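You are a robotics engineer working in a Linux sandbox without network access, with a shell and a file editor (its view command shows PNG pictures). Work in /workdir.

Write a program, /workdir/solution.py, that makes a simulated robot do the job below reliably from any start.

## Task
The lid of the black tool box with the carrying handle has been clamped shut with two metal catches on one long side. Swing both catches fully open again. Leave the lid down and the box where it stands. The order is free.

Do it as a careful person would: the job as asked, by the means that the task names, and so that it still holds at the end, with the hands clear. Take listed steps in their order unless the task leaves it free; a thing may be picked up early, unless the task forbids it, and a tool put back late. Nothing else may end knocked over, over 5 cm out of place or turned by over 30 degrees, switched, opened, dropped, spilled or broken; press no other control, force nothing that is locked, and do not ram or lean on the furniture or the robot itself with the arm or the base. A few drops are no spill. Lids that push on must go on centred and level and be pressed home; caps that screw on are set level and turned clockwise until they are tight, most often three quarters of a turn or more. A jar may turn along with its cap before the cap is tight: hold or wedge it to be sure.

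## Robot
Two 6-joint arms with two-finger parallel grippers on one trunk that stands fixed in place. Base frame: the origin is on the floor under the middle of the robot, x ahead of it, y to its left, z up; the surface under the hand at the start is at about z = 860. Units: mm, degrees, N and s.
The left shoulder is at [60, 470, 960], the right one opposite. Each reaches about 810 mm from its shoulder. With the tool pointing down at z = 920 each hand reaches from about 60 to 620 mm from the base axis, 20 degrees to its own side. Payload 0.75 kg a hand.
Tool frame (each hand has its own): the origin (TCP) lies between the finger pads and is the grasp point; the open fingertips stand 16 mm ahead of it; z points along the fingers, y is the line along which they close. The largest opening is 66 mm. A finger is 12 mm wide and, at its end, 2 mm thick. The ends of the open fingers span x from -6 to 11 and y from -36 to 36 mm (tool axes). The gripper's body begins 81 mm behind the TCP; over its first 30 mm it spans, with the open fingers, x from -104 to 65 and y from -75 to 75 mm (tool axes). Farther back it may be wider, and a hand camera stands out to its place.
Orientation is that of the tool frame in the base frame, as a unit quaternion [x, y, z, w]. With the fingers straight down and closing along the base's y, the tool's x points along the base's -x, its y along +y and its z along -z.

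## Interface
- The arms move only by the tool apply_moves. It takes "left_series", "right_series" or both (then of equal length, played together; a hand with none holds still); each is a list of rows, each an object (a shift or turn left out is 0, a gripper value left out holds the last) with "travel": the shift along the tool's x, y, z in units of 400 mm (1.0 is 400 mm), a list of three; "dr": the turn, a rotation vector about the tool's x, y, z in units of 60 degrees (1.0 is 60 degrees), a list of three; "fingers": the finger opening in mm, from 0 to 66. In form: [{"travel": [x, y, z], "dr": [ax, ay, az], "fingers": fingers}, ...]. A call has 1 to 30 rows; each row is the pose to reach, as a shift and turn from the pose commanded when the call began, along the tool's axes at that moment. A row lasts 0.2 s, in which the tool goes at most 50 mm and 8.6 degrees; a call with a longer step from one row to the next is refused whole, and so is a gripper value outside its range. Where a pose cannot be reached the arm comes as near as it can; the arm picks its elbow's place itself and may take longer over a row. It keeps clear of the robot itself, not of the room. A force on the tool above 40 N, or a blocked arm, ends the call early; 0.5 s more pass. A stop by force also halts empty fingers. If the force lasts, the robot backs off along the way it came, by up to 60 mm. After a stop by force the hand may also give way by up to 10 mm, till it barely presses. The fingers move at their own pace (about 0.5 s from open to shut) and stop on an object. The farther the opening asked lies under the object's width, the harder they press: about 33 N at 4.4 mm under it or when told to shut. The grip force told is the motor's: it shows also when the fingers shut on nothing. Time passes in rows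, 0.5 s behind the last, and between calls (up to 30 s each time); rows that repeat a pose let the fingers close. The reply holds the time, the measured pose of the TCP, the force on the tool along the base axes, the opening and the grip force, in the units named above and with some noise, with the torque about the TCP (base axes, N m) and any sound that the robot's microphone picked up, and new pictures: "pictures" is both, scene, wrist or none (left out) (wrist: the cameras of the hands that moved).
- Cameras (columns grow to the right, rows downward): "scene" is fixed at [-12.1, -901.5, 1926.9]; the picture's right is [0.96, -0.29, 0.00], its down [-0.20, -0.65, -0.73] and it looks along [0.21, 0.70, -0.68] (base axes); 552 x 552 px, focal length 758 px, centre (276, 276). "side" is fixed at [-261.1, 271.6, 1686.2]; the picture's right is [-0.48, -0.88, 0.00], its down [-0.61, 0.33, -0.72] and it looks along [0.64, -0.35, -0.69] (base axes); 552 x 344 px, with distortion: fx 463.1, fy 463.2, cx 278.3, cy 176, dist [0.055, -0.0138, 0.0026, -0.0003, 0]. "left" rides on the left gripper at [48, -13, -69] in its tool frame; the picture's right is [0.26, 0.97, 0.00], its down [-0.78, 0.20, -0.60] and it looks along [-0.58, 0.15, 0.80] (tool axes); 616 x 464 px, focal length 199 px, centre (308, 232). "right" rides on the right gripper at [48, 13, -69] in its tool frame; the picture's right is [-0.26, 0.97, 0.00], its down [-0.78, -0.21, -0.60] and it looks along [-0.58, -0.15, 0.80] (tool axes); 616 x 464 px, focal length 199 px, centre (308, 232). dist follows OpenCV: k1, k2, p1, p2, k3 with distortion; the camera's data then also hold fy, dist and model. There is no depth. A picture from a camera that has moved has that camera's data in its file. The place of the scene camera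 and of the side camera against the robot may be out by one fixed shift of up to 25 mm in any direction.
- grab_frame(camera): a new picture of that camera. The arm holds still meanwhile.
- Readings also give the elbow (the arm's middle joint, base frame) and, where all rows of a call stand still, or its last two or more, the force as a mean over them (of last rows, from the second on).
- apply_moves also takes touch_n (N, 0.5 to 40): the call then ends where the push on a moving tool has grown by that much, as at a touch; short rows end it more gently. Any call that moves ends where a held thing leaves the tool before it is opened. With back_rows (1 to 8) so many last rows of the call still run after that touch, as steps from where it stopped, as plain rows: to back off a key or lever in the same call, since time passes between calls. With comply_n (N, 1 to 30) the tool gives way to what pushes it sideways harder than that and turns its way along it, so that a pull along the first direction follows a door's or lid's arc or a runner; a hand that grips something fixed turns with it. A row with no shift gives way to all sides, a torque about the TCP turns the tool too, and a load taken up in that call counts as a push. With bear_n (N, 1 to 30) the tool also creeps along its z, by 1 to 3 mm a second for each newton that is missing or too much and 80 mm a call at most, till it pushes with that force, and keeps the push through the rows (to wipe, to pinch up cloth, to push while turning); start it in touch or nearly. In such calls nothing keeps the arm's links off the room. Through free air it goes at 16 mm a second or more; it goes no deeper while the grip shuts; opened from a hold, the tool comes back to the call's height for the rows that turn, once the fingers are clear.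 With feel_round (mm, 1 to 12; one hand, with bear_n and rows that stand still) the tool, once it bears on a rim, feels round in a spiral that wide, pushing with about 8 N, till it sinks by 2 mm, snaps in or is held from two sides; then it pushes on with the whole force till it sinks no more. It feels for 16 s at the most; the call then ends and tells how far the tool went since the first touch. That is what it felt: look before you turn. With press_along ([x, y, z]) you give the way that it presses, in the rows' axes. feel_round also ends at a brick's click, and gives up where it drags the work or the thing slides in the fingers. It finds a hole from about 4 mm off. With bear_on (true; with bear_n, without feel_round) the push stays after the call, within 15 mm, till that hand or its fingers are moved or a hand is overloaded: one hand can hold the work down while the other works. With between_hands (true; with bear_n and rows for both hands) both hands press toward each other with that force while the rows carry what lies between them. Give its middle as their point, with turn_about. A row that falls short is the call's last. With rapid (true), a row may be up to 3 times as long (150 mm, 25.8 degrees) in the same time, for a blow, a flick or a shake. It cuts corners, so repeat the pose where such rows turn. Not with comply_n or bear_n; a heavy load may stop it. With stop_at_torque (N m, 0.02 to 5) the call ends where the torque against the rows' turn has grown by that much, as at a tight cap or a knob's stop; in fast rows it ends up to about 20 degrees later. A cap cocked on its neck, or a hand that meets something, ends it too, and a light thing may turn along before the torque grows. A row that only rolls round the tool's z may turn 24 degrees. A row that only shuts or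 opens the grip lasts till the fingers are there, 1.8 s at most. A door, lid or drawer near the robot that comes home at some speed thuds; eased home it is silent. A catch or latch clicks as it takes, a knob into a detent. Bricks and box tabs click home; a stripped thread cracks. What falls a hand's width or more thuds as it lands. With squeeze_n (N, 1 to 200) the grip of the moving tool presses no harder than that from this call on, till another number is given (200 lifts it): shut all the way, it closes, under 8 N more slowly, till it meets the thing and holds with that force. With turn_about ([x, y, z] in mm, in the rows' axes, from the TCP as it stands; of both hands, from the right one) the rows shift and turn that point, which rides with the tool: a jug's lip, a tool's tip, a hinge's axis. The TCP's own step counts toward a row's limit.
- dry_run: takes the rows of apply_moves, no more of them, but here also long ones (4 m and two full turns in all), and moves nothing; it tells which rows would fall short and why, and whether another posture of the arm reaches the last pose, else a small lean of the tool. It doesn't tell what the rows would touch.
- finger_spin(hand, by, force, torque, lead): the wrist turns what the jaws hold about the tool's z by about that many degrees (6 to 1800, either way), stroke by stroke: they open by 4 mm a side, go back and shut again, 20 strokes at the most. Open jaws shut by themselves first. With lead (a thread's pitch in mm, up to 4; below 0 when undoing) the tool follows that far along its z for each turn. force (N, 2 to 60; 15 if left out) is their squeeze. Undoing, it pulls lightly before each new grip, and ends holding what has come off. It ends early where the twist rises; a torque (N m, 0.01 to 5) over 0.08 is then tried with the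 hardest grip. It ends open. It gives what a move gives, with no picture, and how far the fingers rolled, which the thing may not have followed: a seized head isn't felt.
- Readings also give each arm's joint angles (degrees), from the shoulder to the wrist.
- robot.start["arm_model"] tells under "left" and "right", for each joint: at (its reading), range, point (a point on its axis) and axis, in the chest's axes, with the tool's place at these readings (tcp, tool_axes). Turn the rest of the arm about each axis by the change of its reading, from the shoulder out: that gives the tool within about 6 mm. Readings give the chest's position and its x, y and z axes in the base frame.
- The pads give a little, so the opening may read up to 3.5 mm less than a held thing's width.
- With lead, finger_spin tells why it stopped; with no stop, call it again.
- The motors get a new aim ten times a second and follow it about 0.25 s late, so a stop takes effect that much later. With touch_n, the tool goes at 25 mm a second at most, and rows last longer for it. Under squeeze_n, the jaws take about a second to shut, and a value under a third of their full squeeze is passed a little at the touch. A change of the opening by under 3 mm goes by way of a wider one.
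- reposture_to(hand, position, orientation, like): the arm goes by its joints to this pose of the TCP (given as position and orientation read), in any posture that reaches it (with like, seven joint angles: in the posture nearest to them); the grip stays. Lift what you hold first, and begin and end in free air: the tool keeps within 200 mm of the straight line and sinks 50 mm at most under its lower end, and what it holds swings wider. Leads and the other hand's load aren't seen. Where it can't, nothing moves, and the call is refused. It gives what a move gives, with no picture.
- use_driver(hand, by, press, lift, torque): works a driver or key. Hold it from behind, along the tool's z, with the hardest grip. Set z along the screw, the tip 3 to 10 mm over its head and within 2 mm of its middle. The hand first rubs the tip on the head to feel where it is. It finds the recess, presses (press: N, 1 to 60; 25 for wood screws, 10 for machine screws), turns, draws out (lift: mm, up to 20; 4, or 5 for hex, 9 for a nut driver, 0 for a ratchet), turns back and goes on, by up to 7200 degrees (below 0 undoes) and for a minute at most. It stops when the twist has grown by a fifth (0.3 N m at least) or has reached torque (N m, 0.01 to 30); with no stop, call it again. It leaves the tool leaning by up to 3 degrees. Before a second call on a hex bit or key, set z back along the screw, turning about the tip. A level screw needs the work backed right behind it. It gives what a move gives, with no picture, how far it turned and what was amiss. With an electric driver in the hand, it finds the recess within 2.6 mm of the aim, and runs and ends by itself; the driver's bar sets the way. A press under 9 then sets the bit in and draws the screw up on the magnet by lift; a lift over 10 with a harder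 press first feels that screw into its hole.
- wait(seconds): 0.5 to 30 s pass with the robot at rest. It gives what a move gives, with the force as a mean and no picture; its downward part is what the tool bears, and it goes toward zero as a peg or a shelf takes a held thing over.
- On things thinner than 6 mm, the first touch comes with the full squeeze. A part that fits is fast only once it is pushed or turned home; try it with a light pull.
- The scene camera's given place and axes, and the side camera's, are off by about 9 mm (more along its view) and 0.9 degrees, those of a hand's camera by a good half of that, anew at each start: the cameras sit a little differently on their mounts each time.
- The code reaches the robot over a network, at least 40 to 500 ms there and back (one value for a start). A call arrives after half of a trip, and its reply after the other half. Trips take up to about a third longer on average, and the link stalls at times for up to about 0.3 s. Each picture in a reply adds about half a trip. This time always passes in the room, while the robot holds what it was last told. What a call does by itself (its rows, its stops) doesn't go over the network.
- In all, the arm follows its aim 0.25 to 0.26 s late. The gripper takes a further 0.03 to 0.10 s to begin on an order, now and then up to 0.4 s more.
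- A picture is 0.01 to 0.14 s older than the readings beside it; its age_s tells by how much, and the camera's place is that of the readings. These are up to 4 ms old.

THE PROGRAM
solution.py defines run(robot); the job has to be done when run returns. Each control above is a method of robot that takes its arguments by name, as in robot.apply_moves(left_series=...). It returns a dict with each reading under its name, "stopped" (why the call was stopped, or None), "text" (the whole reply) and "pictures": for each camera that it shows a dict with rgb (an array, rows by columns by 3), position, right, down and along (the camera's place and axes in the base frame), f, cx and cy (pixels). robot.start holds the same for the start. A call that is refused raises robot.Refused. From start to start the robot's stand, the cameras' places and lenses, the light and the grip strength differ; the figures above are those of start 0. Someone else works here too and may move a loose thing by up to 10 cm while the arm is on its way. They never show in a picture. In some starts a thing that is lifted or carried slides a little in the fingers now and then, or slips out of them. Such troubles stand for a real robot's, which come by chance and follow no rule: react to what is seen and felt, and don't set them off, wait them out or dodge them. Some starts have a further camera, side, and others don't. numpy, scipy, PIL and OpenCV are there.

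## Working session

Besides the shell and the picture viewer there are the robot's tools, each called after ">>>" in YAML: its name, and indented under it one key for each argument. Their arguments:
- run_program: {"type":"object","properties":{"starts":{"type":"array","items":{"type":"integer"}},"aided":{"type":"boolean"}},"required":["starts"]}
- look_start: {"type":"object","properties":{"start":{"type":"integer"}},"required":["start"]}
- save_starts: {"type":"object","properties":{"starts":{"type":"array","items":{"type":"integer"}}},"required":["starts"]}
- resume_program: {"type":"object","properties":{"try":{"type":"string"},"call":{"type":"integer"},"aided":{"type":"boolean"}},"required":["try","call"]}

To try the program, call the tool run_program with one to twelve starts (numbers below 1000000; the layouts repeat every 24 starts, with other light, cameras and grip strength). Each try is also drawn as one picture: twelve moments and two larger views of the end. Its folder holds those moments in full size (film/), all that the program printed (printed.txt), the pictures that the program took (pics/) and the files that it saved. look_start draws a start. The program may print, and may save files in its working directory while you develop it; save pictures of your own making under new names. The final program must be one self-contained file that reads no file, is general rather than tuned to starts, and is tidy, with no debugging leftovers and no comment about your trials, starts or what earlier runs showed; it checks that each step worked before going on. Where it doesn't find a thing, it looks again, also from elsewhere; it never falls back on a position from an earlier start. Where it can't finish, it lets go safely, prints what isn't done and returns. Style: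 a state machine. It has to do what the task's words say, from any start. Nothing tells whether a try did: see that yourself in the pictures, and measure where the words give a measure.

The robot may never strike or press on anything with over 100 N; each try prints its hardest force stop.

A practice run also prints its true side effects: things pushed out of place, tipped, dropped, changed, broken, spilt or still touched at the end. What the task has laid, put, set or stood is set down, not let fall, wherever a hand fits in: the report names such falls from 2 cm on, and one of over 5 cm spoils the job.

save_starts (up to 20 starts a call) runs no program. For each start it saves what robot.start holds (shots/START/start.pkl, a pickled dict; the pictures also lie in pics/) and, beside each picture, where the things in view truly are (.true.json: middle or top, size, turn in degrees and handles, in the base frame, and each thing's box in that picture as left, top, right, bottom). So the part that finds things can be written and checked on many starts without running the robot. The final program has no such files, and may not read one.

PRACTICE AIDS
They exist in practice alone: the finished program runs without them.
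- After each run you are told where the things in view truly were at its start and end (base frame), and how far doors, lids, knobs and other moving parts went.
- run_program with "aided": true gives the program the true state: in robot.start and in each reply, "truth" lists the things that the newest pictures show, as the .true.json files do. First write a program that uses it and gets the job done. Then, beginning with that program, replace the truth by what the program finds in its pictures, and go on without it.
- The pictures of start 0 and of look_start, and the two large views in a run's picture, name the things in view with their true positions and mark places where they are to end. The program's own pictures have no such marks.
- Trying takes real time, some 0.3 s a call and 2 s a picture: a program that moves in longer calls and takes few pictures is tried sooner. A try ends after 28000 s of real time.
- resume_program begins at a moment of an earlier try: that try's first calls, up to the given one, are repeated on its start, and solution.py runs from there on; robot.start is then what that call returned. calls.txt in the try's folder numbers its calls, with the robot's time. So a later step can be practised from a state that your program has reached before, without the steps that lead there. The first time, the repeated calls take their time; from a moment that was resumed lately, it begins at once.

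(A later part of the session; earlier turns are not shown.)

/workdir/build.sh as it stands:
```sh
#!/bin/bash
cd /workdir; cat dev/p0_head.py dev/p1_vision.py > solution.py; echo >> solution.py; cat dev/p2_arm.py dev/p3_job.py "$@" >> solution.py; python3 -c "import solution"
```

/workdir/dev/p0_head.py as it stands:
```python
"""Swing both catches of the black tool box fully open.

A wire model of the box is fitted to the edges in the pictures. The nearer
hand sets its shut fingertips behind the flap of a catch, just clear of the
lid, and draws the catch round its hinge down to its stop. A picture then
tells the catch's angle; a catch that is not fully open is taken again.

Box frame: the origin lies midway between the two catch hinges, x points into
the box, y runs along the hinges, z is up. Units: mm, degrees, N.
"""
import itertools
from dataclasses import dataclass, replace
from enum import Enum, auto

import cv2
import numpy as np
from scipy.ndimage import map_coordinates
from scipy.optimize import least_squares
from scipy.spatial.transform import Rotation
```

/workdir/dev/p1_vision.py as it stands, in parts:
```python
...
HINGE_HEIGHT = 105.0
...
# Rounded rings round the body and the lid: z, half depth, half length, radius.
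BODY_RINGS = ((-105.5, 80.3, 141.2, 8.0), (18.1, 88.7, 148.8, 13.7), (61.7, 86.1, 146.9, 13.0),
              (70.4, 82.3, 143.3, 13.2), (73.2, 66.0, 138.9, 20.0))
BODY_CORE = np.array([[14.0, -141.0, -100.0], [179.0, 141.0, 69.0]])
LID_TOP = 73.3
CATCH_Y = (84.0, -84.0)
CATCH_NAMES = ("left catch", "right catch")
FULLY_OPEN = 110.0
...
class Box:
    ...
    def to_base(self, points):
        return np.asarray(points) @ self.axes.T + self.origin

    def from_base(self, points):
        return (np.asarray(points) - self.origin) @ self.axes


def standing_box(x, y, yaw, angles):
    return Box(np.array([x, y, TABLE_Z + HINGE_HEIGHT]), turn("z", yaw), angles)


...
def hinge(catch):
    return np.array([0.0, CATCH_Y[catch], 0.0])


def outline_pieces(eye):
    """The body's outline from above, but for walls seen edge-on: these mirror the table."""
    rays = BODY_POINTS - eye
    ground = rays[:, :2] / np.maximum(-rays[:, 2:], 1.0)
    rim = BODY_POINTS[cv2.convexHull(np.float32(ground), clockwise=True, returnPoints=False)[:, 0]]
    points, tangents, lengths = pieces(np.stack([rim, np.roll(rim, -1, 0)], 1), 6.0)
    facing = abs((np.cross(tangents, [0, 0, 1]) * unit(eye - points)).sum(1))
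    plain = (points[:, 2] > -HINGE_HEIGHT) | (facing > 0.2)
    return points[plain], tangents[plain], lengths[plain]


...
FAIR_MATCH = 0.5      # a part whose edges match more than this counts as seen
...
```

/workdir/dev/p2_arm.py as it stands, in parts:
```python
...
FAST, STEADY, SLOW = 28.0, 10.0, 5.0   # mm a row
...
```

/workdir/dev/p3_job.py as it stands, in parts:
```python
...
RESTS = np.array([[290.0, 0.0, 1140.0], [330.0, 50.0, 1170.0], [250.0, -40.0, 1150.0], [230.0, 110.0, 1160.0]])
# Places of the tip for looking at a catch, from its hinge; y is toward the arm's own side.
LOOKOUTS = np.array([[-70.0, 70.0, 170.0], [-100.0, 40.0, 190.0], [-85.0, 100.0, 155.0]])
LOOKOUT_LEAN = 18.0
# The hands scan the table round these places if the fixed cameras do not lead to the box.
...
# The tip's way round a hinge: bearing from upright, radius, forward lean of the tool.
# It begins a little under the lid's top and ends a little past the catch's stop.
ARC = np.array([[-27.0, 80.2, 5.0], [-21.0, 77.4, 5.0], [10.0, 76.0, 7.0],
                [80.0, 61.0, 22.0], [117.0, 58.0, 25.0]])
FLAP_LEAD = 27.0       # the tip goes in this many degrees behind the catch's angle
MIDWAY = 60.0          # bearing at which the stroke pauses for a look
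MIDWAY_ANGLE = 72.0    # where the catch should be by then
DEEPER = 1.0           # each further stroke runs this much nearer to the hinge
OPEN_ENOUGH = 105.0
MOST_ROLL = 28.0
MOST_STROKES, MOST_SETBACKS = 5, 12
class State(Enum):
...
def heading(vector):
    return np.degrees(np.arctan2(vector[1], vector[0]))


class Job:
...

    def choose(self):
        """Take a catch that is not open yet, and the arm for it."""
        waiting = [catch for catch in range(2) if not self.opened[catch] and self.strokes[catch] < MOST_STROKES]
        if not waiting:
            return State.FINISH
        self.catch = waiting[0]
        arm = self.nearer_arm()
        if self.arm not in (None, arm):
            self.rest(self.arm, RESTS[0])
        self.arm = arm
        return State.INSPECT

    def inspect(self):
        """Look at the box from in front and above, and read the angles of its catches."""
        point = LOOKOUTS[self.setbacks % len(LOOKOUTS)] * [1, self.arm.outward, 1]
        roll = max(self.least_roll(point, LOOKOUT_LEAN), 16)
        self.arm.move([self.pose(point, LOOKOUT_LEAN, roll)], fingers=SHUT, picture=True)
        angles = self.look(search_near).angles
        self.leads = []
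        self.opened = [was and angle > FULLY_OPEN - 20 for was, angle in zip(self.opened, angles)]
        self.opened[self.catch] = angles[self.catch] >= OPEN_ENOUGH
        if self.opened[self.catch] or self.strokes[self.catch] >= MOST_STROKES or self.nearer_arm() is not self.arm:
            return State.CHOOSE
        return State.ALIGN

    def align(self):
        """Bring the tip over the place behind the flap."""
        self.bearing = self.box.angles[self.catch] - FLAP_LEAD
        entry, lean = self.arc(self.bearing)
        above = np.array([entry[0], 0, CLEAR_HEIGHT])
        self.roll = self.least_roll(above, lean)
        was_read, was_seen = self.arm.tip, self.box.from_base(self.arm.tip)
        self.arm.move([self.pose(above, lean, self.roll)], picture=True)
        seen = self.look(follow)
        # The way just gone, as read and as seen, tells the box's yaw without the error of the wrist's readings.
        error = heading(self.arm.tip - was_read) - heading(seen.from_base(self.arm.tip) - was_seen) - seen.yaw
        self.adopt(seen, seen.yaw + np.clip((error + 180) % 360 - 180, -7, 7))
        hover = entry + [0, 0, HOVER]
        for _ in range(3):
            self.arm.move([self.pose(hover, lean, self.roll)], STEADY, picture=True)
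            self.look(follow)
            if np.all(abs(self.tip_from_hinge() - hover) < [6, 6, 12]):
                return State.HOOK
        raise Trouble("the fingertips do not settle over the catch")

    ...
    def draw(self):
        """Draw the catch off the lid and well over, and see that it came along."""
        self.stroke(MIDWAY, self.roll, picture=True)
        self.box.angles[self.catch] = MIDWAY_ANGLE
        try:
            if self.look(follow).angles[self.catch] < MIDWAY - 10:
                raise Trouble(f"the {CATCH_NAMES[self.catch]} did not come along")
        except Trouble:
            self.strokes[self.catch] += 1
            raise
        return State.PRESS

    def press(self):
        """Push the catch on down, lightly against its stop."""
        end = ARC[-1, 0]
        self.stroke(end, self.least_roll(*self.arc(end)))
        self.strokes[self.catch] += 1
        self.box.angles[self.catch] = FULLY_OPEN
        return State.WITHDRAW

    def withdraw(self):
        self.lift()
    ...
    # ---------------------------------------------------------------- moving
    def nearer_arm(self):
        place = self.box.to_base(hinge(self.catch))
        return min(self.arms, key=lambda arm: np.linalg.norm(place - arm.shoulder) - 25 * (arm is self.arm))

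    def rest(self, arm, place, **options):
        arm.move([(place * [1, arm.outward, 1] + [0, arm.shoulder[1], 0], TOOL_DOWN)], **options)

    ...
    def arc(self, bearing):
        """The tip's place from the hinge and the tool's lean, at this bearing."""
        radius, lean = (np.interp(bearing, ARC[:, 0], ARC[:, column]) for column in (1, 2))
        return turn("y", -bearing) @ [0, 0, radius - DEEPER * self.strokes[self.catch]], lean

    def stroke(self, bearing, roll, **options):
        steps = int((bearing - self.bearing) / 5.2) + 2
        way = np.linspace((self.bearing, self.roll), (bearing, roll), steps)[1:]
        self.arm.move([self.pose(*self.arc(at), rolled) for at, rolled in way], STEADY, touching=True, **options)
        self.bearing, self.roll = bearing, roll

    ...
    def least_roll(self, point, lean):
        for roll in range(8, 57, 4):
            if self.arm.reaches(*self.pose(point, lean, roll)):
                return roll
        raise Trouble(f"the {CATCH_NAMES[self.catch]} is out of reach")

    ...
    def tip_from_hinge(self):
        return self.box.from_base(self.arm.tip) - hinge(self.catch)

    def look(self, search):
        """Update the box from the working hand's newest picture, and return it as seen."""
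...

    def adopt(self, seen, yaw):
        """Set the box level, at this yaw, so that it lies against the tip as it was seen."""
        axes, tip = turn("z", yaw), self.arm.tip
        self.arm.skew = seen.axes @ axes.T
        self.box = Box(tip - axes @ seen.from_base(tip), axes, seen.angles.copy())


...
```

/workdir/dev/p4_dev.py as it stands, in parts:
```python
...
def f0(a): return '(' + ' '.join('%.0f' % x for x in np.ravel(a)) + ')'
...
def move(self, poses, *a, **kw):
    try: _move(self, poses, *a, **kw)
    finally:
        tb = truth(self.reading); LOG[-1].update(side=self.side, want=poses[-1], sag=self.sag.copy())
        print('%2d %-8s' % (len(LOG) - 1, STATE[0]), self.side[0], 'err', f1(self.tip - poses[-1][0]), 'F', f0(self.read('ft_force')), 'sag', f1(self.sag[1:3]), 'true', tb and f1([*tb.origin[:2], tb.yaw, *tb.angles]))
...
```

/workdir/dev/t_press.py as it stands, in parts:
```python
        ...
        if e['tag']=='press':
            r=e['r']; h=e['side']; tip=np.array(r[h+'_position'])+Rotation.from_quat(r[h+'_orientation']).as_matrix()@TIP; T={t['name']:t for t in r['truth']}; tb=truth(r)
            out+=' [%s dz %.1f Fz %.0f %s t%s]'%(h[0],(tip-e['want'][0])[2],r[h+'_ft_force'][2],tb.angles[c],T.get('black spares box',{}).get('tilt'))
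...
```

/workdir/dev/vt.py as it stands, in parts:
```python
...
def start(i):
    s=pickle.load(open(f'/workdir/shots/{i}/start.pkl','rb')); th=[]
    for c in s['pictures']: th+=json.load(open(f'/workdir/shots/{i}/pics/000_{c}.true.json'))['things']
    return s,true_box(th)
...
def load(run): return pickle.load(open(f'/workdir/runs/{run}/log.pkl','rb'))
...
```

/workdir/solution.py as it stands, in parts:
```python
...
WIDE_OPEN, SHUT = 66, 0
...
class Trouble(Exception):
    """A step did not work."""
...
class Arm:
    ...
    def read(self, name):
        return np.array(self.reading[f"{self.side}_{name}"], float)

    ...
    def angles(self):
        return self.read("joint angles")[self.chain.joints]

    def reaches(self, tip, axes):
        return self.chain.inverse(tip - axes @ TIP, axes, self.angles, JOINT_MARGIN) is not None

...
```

```bash
cd /workdir/dev && python3 - <<'E'
s=open('p1_vision.py').read()
def between(a,b,new):
    global s
    i=s.index(a); j=s.index(b,i); s=s[:i]+new+s[j:]
def rep(a,b):
    global s
    assert s.count(a)==1,(a,s.count(a)); s=s.replace(a,b)
between('BODY_RINGS =','BODY_CORE =','''BODY_RINGS = ((-104.5, 81.1, 141.7, 9.0), (18.2, 88.1, 148.9, 13.0), (61.6, 85.7, 147.2, 12.7),
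              (70.4, 82.3, 143.6, 13.5), (73.8, 65.7, 137.7, 20.0))
''')
rep("LID_TOP = 73.3\n","")
rep("plain = (points[:, 2] > -HINGE_HEIGHT) | (facing > 0.2)","plain = (points[:, 2] > 1 - HINGE_HEIGHT) | (facing > 0.2)")
between('LEVER =','\n# -----','''LEVER = np.array([[0.0, -13.8, 0.0], [0.0, 13.8, 76.9]])
FLAP = np.array([[-0.8, -13.8, 76.9], [29.3, 13.8, 76.9]])
TAB = np.array([[-10.7, -11.0, 64.8], [-0.8, 11.0, 64.8]])
''')
open('p1_vision.py','w').write(s)

s=open('p3_job.py').read()
between('# Places of the tip for looking','LOOKOUT_LEAN','''# Places of the tip for looking at the box, in its frame; y is toward the arm's own side.
LOOKOUTS = np.array([[-70.0, -10.0, 168.0], [-100.0, 20.0, 185.0], [-90.0, -30.0, 150.0]])
''')
rep("# It begins a little under the lid's top and ends a little past the catch's stop.","# It begins just under the lid's top and goes on past the catch's stop.")
rep("[117.0, 58.0, 25.0]])","[113.0, 58.0, 25.0], [126.0, 58.0, 25.0]])")
rep("MIDWAY_ANGLE = 72.0","MIDWAY_ANGLE = 74.0")
rep("DEEPER = 1.0 ","HELD_BACK = 5.5        # a tip that trails its aim by this many degrees has met the stop\nDEEPER = 1.0 ")
rep("        self.catch = waiting[0]\n","        self.catch = min(waiting, key=lambda catch: abs(self.box.to_base(hinge(catch))[1]) - 25 * (catch == self.catch))\n")
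rep('"""Take a catch that is not open yet, and the arm for it."""','"""Take a catch that is not open yet, the one nearer to the middle first, and the arm for it."""')
between('        point = LOOKOUTS[','    def align','''        self.arm.move([self.lookout()], fingers=SHUT, picture=True)
        seen = self.look(search_near)
        self.leads = []
        for catch, match in enumerate(seen.catch_match):
            if match > FAIR_MATCH:
                self.opened[catch] = seen.angles[catch] >= OPEN_ENOUGH
        return State.ALIGN if self.next_work() == (self.catch, self.arm) else State.CHOOSE

''')
between('    def choose','    def inspect','''    def choose(self):
        """Take the next catch and the arm for it; the other arm goes aside."""
        catch, arm = self.next_work()
        if catch is None:
            return State.FINISH
        if self.arm not in (None, arm):
            self.rest(self.arm, RESTS[0])
        self.catch, self.arm = catch, arm
        return State.INSPECT

''')
between('    def nearer_arm','    def rest','''    def next_work(self):
        """A catch still to be opened, the inner one first, and the nearer arm. Near ties change nothing."""
        places = {catch: self.box.to_base(hinge(catch)) for catch in range(2)
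                  if not self.opened[catch] and self.strokes[catch] < MOST_STROKES}
        if not places:
            return None, None
        catch = min(places, key=lambda catch: abs(places[catch][1]) - 40 * (catch == self.catch))
        return catch, min(self.arms, key=lambda arm: np.linalg.norm(places[catch] - arm.shoulder) - 25 * (arm is self.arm))

    def lookout(self):
        """A pose before the middle of the box, or as near to it as the arm reaches."""
        for aside, roll in itertools.product(range(0, 181, 20), (16, 22, MOST_ROLL)):
            point = (LOOKOUTS[self.setbacks % len(LOOKOUTS)] + [-aside / 4, aside, 0]) * [1, self.arm.outward, 1]
            pose = self.pose(point - hinge(self.catch), LOOKOUT_LEAN, roll)
            if self.arm.reaches(*pose):
                return pose
        raise Trouble("the box is out of reach")

''')
between("        # The way just gone","        hover = entry","        self.correct_yaw(seen, self.arm.tip - was_read, seen.from_base(self.arm.tip) - was_seen)\n")
between('    def press','        self.strokes[self.catch] += 1\n        self.box.angles','''    def press(self):
        """Push the catch on down, in short steps at the end, until its stop holds the tip back."""
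        roll = self.least_roll(*self.arc(FULLY_OPEN))
        for bearing in np.linspace(ARC[-2, 0], ARC[-1, 0], 6):
            self.stroke(bearing, roll)
            x, _, z = self.tip_from_hinge()
            if bearing - heading([z, -x]) > HELD_BACK:
                break
''')
rep('''    def adopt(self''','''    def correct_yaw(self, seen, way_read, way_seen):
        """One way of the tip, as read and as seen, tells the box's yaw without the wrist's error."""
        if np.linalg.norm(way_seen[:2]) > 70:
            error = (heading(way_read) - heading(way_seen) - seen.yaw + 180) % 360 - 180
            self.adopt(seen, seen.yaw + np.clip(error, -7, 7))

    def adopt(self''')
open('p3_job.py','w').write(s)
E
cd .. && ./build.sh dev/p4_dev.py && cat > dev/t_reach.py <<'E'
import sys,pickle; sys.path.insert(0,'/workdir')
from solution import *
class R: start=pickle.load(open('/workdir/shots/0/start.pkl','rb'))
J=Job(R)
for x in (250,300,353,403,450,480,503):
    out=f'{x}:'
    for y in (-50,0,50,84,100,150,200):
        J.box=standing_box(x,y,0,np.zeros(2)); J.opened=[False,False]; J.arm=J.catch=None
        for _ in range(2):
            J.catch,J.arm=J.next_work(); J.opened[J.catch]=True; out+=' '+J.arm.side[0]
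            try:
                out+='%.0f'%(J.box.from_base(J.lookout()[0])[1]*J.arm.outward); out+='/%d'%J.least_roll(np.array([36,0,125.]),5); out+='/%d'%J.least_roll(*J.arc(110))
            except Trouble: out+='X'
        out+=' |'
    print(out)
E
python3 dev/t_reach.py
```

```text
250: l-10/8/8 r-10/8/8 | l-10/8/8 r-10/8/8 | r-10/8/8 l-10/8/8 | r-10/12/8 l-10/8/8 | l-10/8/8 l-10/8/8 | l-10/8/8 l-10/8/8 | l-10/8/8 l-10/8/8 |
300: l-10/8/8 r-10/8/8 | l-10/8/8 r-10/8/8 | r-10/8/8 l-10/8/8 | r-10/16/8 l-10/8/8 | l-10/12/8 l-10/8/8 | l-10/8/8 l-10/8/8 | l-10/8/8 l-10/8/8 |
353: l-10/20/8 r-10/8/8 | l-10/8/8 r-10/8/8 | r-10/20/8 l-10/8/8 | r10/24/8 l-10/8/8 | l-10/24/8 l-10/8/8 | l-10/12/8 l-10/8/8 | l-10/8/8 l-10/8/8 |
403: l10/28/8 r-10/8/8 | l-10/16/8 r-10/16/8 | r10/28/8 l-10/8/8 | r30/36/8 l-10/8/8 | l-10/32/8 l-10/8/8 | l-10/20/8 l-10/8/8 | l-10/12/8 l-10/8/8 |
450: l30/40/8 r-10/20/8 | l-10/28/8 r-10/28/8 | r30/40/8 l-10/20/8 | r50/48/8 l-10/12/8 | l-10/44/8 l-10/8/8 | l-10/32/8 l-10/8/8 | l-10/24/8 l-10/8/8 |
480: l50/48/8 r-10/28/8 | l10/36/8 r10/36/8 | r50/48/8 l-10/28/8 | r70/56/8 l-10/24/8 | l-10/52/8 l-10/20/8 | l-10/40/8 l-10/12/8 | l-10/32/8 l-10/8/8 |
503: l50/52/8 r-10/36/8 | l10/44/8 r10/44/8 | r50/52/8 l-10/36/8 | r90X l-10/32/8 | l-10X l-10/28/8 | l-10/48/8 l-10/24/8 | l-10/40/8 l-10/12/8 |
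```

```bash
cd /workdir && python3 - <<'E'
import pickle
keys={i:tuple(round(float(x)) for x in pickle.load(open(f'shots/{i}/start.pkl','rb'))['pictures']['scene']['position']) for i in (3,7,8,10,9)}
open('dev/p5_faults.py','w').write('''
KEYS = %r
FAULT = [None]; COUNT = {}
def nth(name):
    COUNT[name] = COUNT.get(name, 0) + 1; return COUNT[name]
_fm2 = fit_mount
def fit_mount(*a):
    m = _fm2(*a); n = nth('mount')
    return None if FAULT[0] == 3 and n in (1, 2, 4) else m
_st = search_table
def search_table(*a):
    b = _st(*a); print('  table', f0(b.origin), '%%.0f' %% b.evidence)
    return replace(b, evidence=0) if FAULT[0] == 3 and nth('table') < 3 else b
_al = Job.align
def align(self):
    n = nth('align'); d = {(7, 1): [-60, 70, 0], (10, 1): [45, 60, 0], (10, 3): [14, -14, 0]}.get((FAULT[0], n))
    if d: self.box.origin = self.box.origin + d; print('FAULT shift', d)
    return _al(self)
Job.align = align
_hook = Job.hook
def hook(self):
    s = _hook(self)
    if FAULT[0] == 3 and nth('hook') == 1:
        print('FAULT miss'); self.box.origin = self.box.origin + [0, 0, 16]; self.arm.move([(self.arm.tip + [0, 0, 14], self.arm.axes)], SLOW, touching=True)
    return s
Job.hook = hook
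_stroke = Job.stroke
def stroke(self, bearing, roll, **o):
    cut = {(7, 1): 5, (8, 1): -15, (8, 2): 40, (8, 4): 85}.get((FAULT[0], nth('stroke')))
    if cut is None: return _stroke(self, bearing, roll, **o)
    _stroke(self, cut, roll); raise Trouble('FAULT cut at %%d' %% cut)
Job.stroke = stroke
_lr = Job.least_roll
Job.least_roll = lambda self, point, lean: max(_lr(self, point, lean), 48 if FAULT[0] == 10 and point[2] > 100 else 0)
_run2 = run
def run(robot):
    FAULT[0] = {v: k for k, v in KEYS.items()}.get(tuple(round(float(x)) for x in robot.start['pictures']['scene']['position']))
    _run2(robot)
'''%keys)
print(keys)
E
./build.sh dev/p4_dev.py dev/p5_faults.py
```

```text
{3: (-189, 372, 1650), 7: (415, -452, 1484), 8: (24, -570, 1753), 10: (50, -669, 1680), 9: (498, -707, 1705)}
```

>>> run_program:
  starts: [3,7,8,10,9]
  aided: true

```text
start 3: the program ran to its end; ended at 162 s after 39 calls; force stops 0; side effects: none; picture: runs/010_start3/film.png
truly, at the start (base frame, mm): left catch middle [356.0, 184.0, 1012.0], turned to -0.0 degrees (shut 0.0, open 110.0); right catch middle [356.0, 16.0, 1012.0], turned to -0.0 degrees (shut 0.0, open 110.0); black spares box lid middle [449.0, 100.0, 1026.0], turned to -0.0 degrees (shut 0.0, open 105.0); black spares box middle [450.0, 100.0, 921.0], turned -90.0 degrees; belt speed switch middle [647.0, -451.0, 920.0], turned to -45.0 degrees (shut -45.0, open 45.0); lower belt switch middle [647.0, -390.0, 920.0], turned to 0.0 degrees (shut -50.0, open 50.0); upright clamp handle middle [757.0, 269.0, 1062.0], slid to 0.0 (shut 0.0, open -43.0); upper belt switch middle [647.0, -329.0, 920.0], turned to 0.0 degrees (shut -50.0, open 50.0)
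truly, at the end (base frame, mm): left catch middle [309.0, 183.0, 951.0], turned to 110.0 degrees (shut 0.0, open 110.0); right catch middle [307.0, 15.0, 951.0], turned to 110.0 degrees (shut 0.0, open 110.0); black spares box lid middle [449.0, 98.0, 1026.0], turned to -0.0 degrees (shut 0.0, open 105.0)
truly, parts that move: left catch turns from 0 (shut) to 110 (open) degrees: -0 at the start, -0 to 110 on the way, 110 at the end; right catch turns from 0 (shut) to 110 (open) degrees: -0 at the start, -0 to 110 on the way, 110 at the end; black spares box lid turns from 0 (shut) to 105 (open) degrees: -0 at the start, -0 to -0 on the way, -0 at the end; belt speed switch turns from -45 (shut) to 45 (open) degrees: -45 at the start, -45 to -45 on the way, -45 at the end; lower belt switch turns from -50 (shut) to 50 (open) degrees: 0 at the start, 0 to 0 on the way, 0 at the end; upright clamp handle slides from 0 (shut) to -43 (open) mm: 0 at the start, 0 to 0 on the way, 0 at the end; upper belt switch turns from -50 (shut) to 50 (open) degrees: 0 at the start, 0 to 0 on the way, 0 at the end; upright clamp screw turns from 0 (shut) to 3700 (open) degrees: 7.3 at the start, 7.3 to 7.3 on the way, 7.3 at the end
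PARK: the left camera does not show its fingers clearly
PARK: the left camera does not show its fingers clearly
PARK: the right camera does not show its fingers clearly
FAULT miss
DRAW: the right catch is not where it was expected

start 7: the program ran to its end; ended at 247 s after 52 calls; force stops 0; side effects: none; picture: runs/010_start7/film.png
truly, at the start (base frame, mm): left catch middle [406.0, 134.0, 1012.0], turned to -0.0 degrees (shut 0.0, open 110.0); right catch middle [406.0, -34.0, 1012.0], turned to -0.0 degrees (shut 0.0, open 110.0); black spares box lid middle [499.0, 50.0, 1026.0], turned to -0.0 degrees (shut 0.0, open 105.0); black spares box middle [500.0, 50.0, 921.0], turned -90.0 degrees
truly, at the end (base frame, mm): left catch middle [359.0, 132.0, 951.0], turned to 110.0 degrees (shut 0.0, open 110.0); right catch middle [359.0, -36.0, 951.0], turned to 110.0 degrees (shut 0.0, open 110.0)
truly, parts that move: left catch turns from 0 (shut) to 110 (open) degrees: -0 at the start, -0 to 110 on the way, 110 at the end; right catch turns from 0 (shut) to 110 (open) degrees: -0 at the start, -0 to 110 on the way, 110 at the end; black spares box lid turns from 0 (shut) to 105 (open) degrees: -0 at the start, -0 to -0 on the way, -0 at the end; upper belt switch turns from -50 (shut) to 50 (open) degrees: 0 at the start, 0 to 0 on the way, 0 at the end; upright clamp handle slides from 0 (shut) to -43 (open) mm: 0 at the start, 0 to 0 on the way, 0 at the end; upright clamp screw turns from 0 (shut) to 3700 (open) degrees: 7.3 at the start, 7.3 to 7.3 on the way, 7.3 at the end; upright clamp pad slides from -58 (shut) to 42 (open) mm: 0.1 at the start, 0.1 to 0.1 on the way, 0.1 at the end
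INSPECT: the right catch is not where it was expected
INSPECT: the right catch is not where it was expected
INSPECT: the right catch is not where it was expected
INSPECT: the right catch is not where it was expected
INSPECT: the right catch is not where it was expected
INSPECT: the right catch is not where it was expected
FAULT shift [-60, 70, 0]
ALIGN: the right catch is not where it was expected
INSPECT: the right catch is not where it was expected
INSPECT: the right catch is not where it was expected
DRAW: FAULT cut at 5

start 8: the program ran to its end; ended at 323 s after 67 calls; force stops 1, the hardest at 40 N; side effects: spares box was pushed out of place; spares box is still touched; picture: runs/010_start8/film.png
truly, at the start (base frame, mm): left catch middle [406.0, 184.0, 1012.0], turned to -0.0 degrees (shut 0.0, open 110.0); right catch middle [406.0, 16.0, 1012.0], turned to -0.0 degrees (shut 0.0, open 110.0); black spares box lid middle [499.0, 100.0, 1026.0], turned to -0.0 degrees (shut 0.0, open 105.0); black spares box middle [500.0, 100.0, 921.0], turned -90.0 degrees
truly, at the end (base frame, mm): left catch middle [276.0, 203.0, 994.0], turned to 0.0 degrees (shut 0.0, open 110.0); right catch middle [164.0, 105.0, 916.0], turned to 0.0 degrees (shut 0.0, open 110.0); black spares box lid middle [257.0, 79.0, 997.0], turned to -0.0 degrees (shut 0.0, open 105.0)
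truly, parts that move: left catch turns from 0 (shut) to 110 (open) degrees: -0 at the start, -0 to -0 on the way, 0 at the end; right catch turns from 0 (shut) to 110 (open) degrees: -0 at the start, -0 to 1.4 on the way, 0 at the end; black spares box lid turns from 0 (shut) to 105 (open) degrees: -0 at the start, -0 to -0 on the way, -0 at the end; upright clamp handle slides from 0 (shut) to -43 (open) mm: 0 at the start, 0 to 0 on the way, 0 at the end
DRAW: FAULT cut at -15
DRAW: FAULT cut at 40
DRAW: the right catch is not where it was expected
DRAW: the left hand stopped: stopped in row 25 (left hand): the force on the tool passed its limit at 40 N (the readings are from after the stop); the commanded pose is now the measured one
DRAW: the right catch is not where it was expected
INSPECT: the right catch is not where it was expected
INSPECT: the right catch is not where it was expected
INSPECT: the left catch is not where it was expected
INSPECT: the left catch is not where it was expected
INSPECT: the right catch is not where it was expected
INSPECT: the left catch is not where it was expected
INSPECT: the left catch is not where it was expected
NOT DONE: the left catch was not seen fully open.
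NOT DONE: the right catch was not seen fully open.

start 10: the program ran to its end; ended at 408 s after 105 calls; force stops 0; side effects: spares box was pushed out of place; picture: runs/010_start10/film.png
truly, at the start (base frame, mm): left catch middle [406.0, 184.0, 1012.0], turned to -0.0 degrees (shut 0.0, open 110.0); right catch middle [406.0, 16.0, 1012.0], turned to -0.0 degrees (shut 0.0, open 110.0); black spares box lid middle [499.0, 100.0, 1026.0], turned to -0.0 degrees (shut 0.0, open 105.0); black spares box middle [500.0, 100.0, 921.0], turned -90.0 degrees
truly, at the end (base frame, mm): left catch middle [374.0, 186.0, 1012.0], turned to -0.0 degrees (shut 0.0, open 110.0); right catch middle [251.0, 71.0, 1012.0], turned to -0.0 degrees (shut 0.0, open 110.0); black spares box lid middle [376.0, 61.0, 1026.0], turned to -0.0 degrees (shut 0.0, open 105.0)
truly, parts that move: left catch turns from 0 (shut) to 110 (open) degrees: -0 at the start, -0 to -0 on the way, -0 at the end; right catch turns from 0 (shut) to 110 (open) degrees: -0 at the start, -0 to -0 on the way, -0 at the end; black spares box lid turns from 0 (shut) to 105 (open) degrees: -0 at the start, -0 to -0 on the way, -0 at the end; upright clamp handle slides from 0 (shut) to -43 (open) mm: 0 at the start, 0 to 0 on the way, 0 at the end; upright clamp screw turns from 0 (shut) to 3700 (open) degrees: 7.3 at the start, 7.3 to 7.3 on the way, 7.3 at the end; upright clamp pad slides from -58 (shut) to 42 (open) mm: 0.1 at the start, 0.1 to 0.1 on the way, 0.1 at the end
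FAULT shift [45, 60, 0]
ALIGN: the right catch is not where it was expected
FAULT shift [14, -14, 0]
DRAW: the left hand stopped: short of its aim
RECOVER: the left hand stopped: short of its aim
DRAW: the right catch is not where it was expected
DRAW: the right catch is not where it was expected
HOOK: the fingertips are not behind the flap
HOOK: the fingertips are not behind the flap
HOOK: the fingertips are not behind the flap
HOOK: the fingertips are not behind the flap
HOOK: the fingertips are not behind the flap
HOOK: the fingertips are not behind the flap
HOOK: the fingertips are not behind the flap
NOT DONE: the left catch was not seen fully open.
NOT DONE: the right catch was not seen fully open.

start 9: the program ran to its end; ended at 175 s after 39 calls; force stops 0; side effects: none; picture: runs/010_start9/film.png
truly, at the start (base frame, mm): left catch middle [406.0, 134.0, 1012.0], turned to -0.0 degrees (shut 0.0, open 110.0); right catch middle [406.0, -34.0, 1012.0], turned to -0.0 degrees (shut 0.0, open 110.0); black spares box lid middle [499.0, 50.0, 1026.0], turned to -0.0 degrees (shut 0.0, open 105.0); black spares box middle [500.0, 50.0, 921.0], turned -90.0 degrees
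truly, at the end (base frame, mm): left catch middle [359.0, 133.0, 951.0], turned to 110.0 degrees (shut 0.0, open 110.0); right catch middle [360.0, -35.0, 951.0], turned to 110.0 degrees (shut 0.0, open 110.0)
truly, parts that move: left catch turns from 0 (shut) to 110 (open) degrees: -0 at the start, -0 to 110 on the way, 110 at the end; right catch turns from 0 (shut) to 110 (open) degrees: -0 at the start, -0 to 110 on the way, 110 at the end; black spares box lid turns from 0 (shut) to 105 (open) degrees: -0 at the start, -0 to -0 on the way, -0 at the end; upright clamp handle slides from 0 (shut) to -43 (open) mm: 0 at the start, 0 to 0 on the way, 0 at the end; upright clamp screw turns from 0 (shut) to 3700 (open) degrees: 7.3 at the start, 7.3 to 7.3 on the way, 7.3 at the end
DRAW: the right catch is not where it was expected
INSPECT: the left catch is not where it was expected
```

```bash
cd /workdir && sed -n '5,42p' runs/010_start8/out.txt | sed 's/sag ([^)]*) //; s/  */ /g'; echo; sed -n '13,40p' runs/010_start10/out.txt | sed 's/sag ([^)]*) //; s/  */ /g'
```

```text
 table (401 88 966) 349
 table (421 110 969) 112
 5 inspect l err (-1.4 -2.4 0.7) F (-8 16 -10) true (403.0 100.0 -0.0 -0.0 -0.0)
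 tip (-67.6 57.6 167.7) jump (3.8 -14.0 -1.0) rot (-3.5 2.5 -1.3) yaw 0.1 ang (0.0 0.0) ev 447 m 0.84 0.82
 6 align l err (2.9 2.1 -3.4) F (-23 21 -15) true (403.0 100.0 -0.0 -0.0 -0.0)
 tip (35.4 -1.1 116.3) jump (-3.9 -3.3 -5.4) rot (-4.5 1.8 -1.2) yaw -1.2 ang (0.0 0.0) ev 305 m 0.93 0.87
 7 align l err (-0.6 -0.8 -1.3) F (24 -22 11) true (403.0 100.0 -0.0 -0.0 -0.0)
 tip (35.6 -0.7 89.8) jump (-0.2 0.1 -0.4) rot (-4.4 1.9 -0.4) yaw 1.1 ang (0.0 0.0) ev 325 m 0.97 0.83
 8 hook l err (-0.8 -0.1 1.6) F (21 -22 10) true (403.0 100.0 -0.0 -0.0 -0.0)
 tip (35.1 -0.1 73.2) jump (-0.5 -0.1 0.1) rot (-4.4 1.9 0.0) yaw 1.9 ang (0.0 0.0) ev 303 m 0.98 0.75
 9 draw l err (5.8 3.1 0.8) F (23 -19 7) true (401.0 101.0 -0.7 -0.0 1.4)
DRAW: FAULT cut at -15
10 recover l err (-6.2 -3.8 1.2) F (-19 21 -15) true (401.0 101.0 -0.7 -0.0 0.1)
 table (398 89 966) 276
 table (412 109 984) 19
13 inspect l err (-3.8 1.1 0.3) F (9 -15 12) true (401.0 101.0 -0.7 -0.0 0.1)
 tip (-99.2 91.0 184.9) jump (4.6 -14.0 -0.5) rot (-3.6 2.5 -1.4) yaw -0.8 ang (0.0 0.0) ev 367 m 0.87 0.83
14 align l err (4.3 -1.1 -2.0) F (-22 20 -16) true (401.0 101.0 -0.7 -0.0 0.1)
 tip (38.1 -0.2 116.4) jump (-2.7 0.9 -6.7) rot (-4.6 1.9 -1.5) yaw 0.2 ang (0.0 0.0) ev 296 m 0.95 0.86
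15 align l err (-1.1 1.5 -0.2) F (14 -12 4) true (401.0 101.0 -0.7 -0.0 0.1)
 tip (35.4 1.9 91.1) jump (0.0 0.4 -0.1) rot (-4.7 1.9 -0.7) yaw 0.4 ang (0.0 0.0) ev 312 m 0.95 0.87
16 hook l err (0.9 0.5 2.0) F (22 -21 9) true (401.0 101.0 -0.7 -0.0 0.1)
 tip (37.1 0.4 73.4) jump (-0.2 -0.0 -0.1) rot (-4.7 1.8 -0.4) yaw 1.2 ang (0.0 0.0) ev 309 m 0.98 0.84
17 draw l err (0.8 0.9 5.7) F (13 -16 6) true (386.0 105.0 -6.9 -0.0 0.1)
DRAW: FAULT cut at 40
18 recover l err (-1.1 0.0 2.8) F (-11 17 -12) true (386.0 105.0 -6.9 -0.0 0.1)
 table (383 92 967) 223
 table (408 106 955) -19
21 inspect l err (-1.3 -0.6 -1.7) F (10 -17 7) true (386.0 105.0 -6.9 -0.0 0.1)
 tip (-85.7 38.7 147.2) jump (5.5 -14.6 -1.1) rot (-3.6 2.8 -0.7) yaw -6.7 ang (0.0 0.0) ev 357 m 0.86 0.75
22 align l err (1.8 0.3 -1.8) F (-22 22 -16) true (386.0 105.0 -6.9 -0.0 0.1)
 tip (36.7 3.1 116.7) jump (-1.5 2.7 -6.5) rot (-4.4 2.2 -0.5) yaw -4.9 ang (0.0 0.0) ev 312 m 0.90 0.90
23 align l err (-0.1 0.2 1.1) F (0 0 -6) true (386.0 105.0 -6.9 -0.0 0.1)
 tip (36.0 0.6 92.5) jump (-0.3 0.4 -0.0) rot (-4.8 2.3 -0.6) yaw -5.9 ang (0.0 0.0) ev 319 m 0.96 0.88
24 hook l err (0.7 -0.9 1.1) F (22 -23 11) true (386.0 105.0 -6.9 -0.0 0.0)
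 tip (36.7 -0.5 73.1) jump (-0.5 0.3 0.6) rot (-4.8 2.4 0.0) yaw -6.0 ang (0.0 0.0) ev 305 m 0.99 0.82
25 draw l err (1.2 1.1 -0.8) F (11 -17 4) true (371.5 111.0 -12.7 -0.0 0.0)
 tip (-42.9 3.1 41.3) jump (12.5 1.9 9.5) rot (-4.0 3.0 4.6) yaw -5.4 ang (0.0 68.4) ev 102 m 0.64 0.30

 table (410 88 966) 352
 table (414 97 961) 219
 9 inspect l err (-0.6 0.8 1.5) F (2 -3 -4) true (403.0 100.0 -0.0 -0.0 -0.0)
 tip (-89.0 91.9 187.3) jump (11.5 -12.9 0.8) rot (-2.6 2.4 1.2) yaw -0.3 ang (0.0 0.0) ev 384 m 0.87 0.85
10 align l err (1.7 -0.0 -5.1) F (-16 18 -10) true (403.0 100.0 -0.0 -0.0 -0.0)
 tip (37.3 1.0 119.7) jump (-0.8 1.1 -0.1) rot (-3.2 2.4 1.3) yaw 1.3 ang (0.0 0.0) ev 387 m 0.95 0.81
11 align l err (-0.3 0.2 -2.0) F (18 -20 8) true (403.0 100.0 -0.0 -0.0 -0.0)
 tip (36.4 -0.3 89.1) jump (0.3 -0.5 -0.3) rot (-3.0 2.5 2.0) yaw 1.1 ang (0.0 0.0) ev 330 m 0.60 0.81
12 hook l err (-0.5 -0.3 2.4) F (16 -19 6) true (403.0 100.0 -0.0 -0.0 -0.0)
 tip (35.7 -0.7 74.0) jump (-0.2 -0.5 0.1) rot (-3.1 2.5 2.2) yaw 1.8 ang (0.0 0.0) ev 282 m 0.53 0.75
13 draw l err (-0.3 0.1 3.2) F (1 -0 5) true (402.0 101.0 -0.7 -0.0 -0.0)
 tip (-56.8 -8.3 37.2) jump (0.1 -8.5 1.4) rot (-2.9 2.1 1.9) yaw 2.0 ang (0.0 56.0) ev 267 m 0.83 0.57
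14 press l err (0.1 -0.2 2.0) F (-8 20 -5) true (402.0 101.0 -0.7 -0.0 -0.0)
15 press l err (-0.1 -0.9 1.8) F (1 -4 6) true (402.0 101.0 -0.7 -0.0 -0.0)
16 press l err (-0.9 -0.4 1.3) F (1 -4 6) true (402.0 101.0 -0.7 -0.0 -0.0)
17 press l err (-0.7 -0.5 1.1) F (0 -3 6) true (402.0 101.0 -0.7 -0.0 -0.0)
18 press l err (-0.5 0.2 -0.8) F (-4 6 1) true (402.0 101.0 -0.7 -0.0 -0.0)
19 press l err (-0.7 0.9 -1.2) F (-3 5 3) true (402.0 101.0 -0.7 -0.0 -0.0)
20 withdraw l err (0.6 0.7 2.2) F (-12 25 -16) true (402.0 101.0 -0.7 -0.0 -0.0)
21 inspect l err (-1.8 0.8 0.7) F (9 -15 10) true (402.0 101.0 -0.7 -0.0 -0.0)
 tip (-99.7 110.7 185.1) jump (2.1 5.8 -0.7) rot (-2.5 2.3 1.5) yaw 1.1 ang (0.0 0.0) ev 339 m 0.87 0.82
FAULT shift [14, -14, 0]
22 align l err (1.8 0.5 -2.2) F (-17 20 -11) true (402.0 101.0 -0.7 -0.0 -0.0)
 tip (50.6 -12.6 122.3) jump (12.8 -13.1 -0.5) rot (-3.1 2.8 1.3) yaw 0.6 ang (0.0 0.0) ev 342 m 0.94 0.90
23 align l err (-0.5 -0.0 -1.1) F (18 -21 8) true (402.0 101.0 -0.7 -0.0 -0.0)
 tip (35.6 -1.2 89.1) jump (0.2 -1.2 -0.3) rot (-3.0 2.5 2.1) yaw 1.2 ang (0.0 0.0) ev 322 m 0.59 0.80
24 hook l err (-0.1 -0.7 2.9) F (15 -19 7) true (402.0 101.0 -0.7 -0.0 -0.0)
 tip (35.6 -1.1 73.4) jump (-0.2 -0.4 -0.0) rot (-3.0 2.5 2.6) yaw 2.0 ang (0.0 0.0) ev 276 m 0.53 0.73
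```

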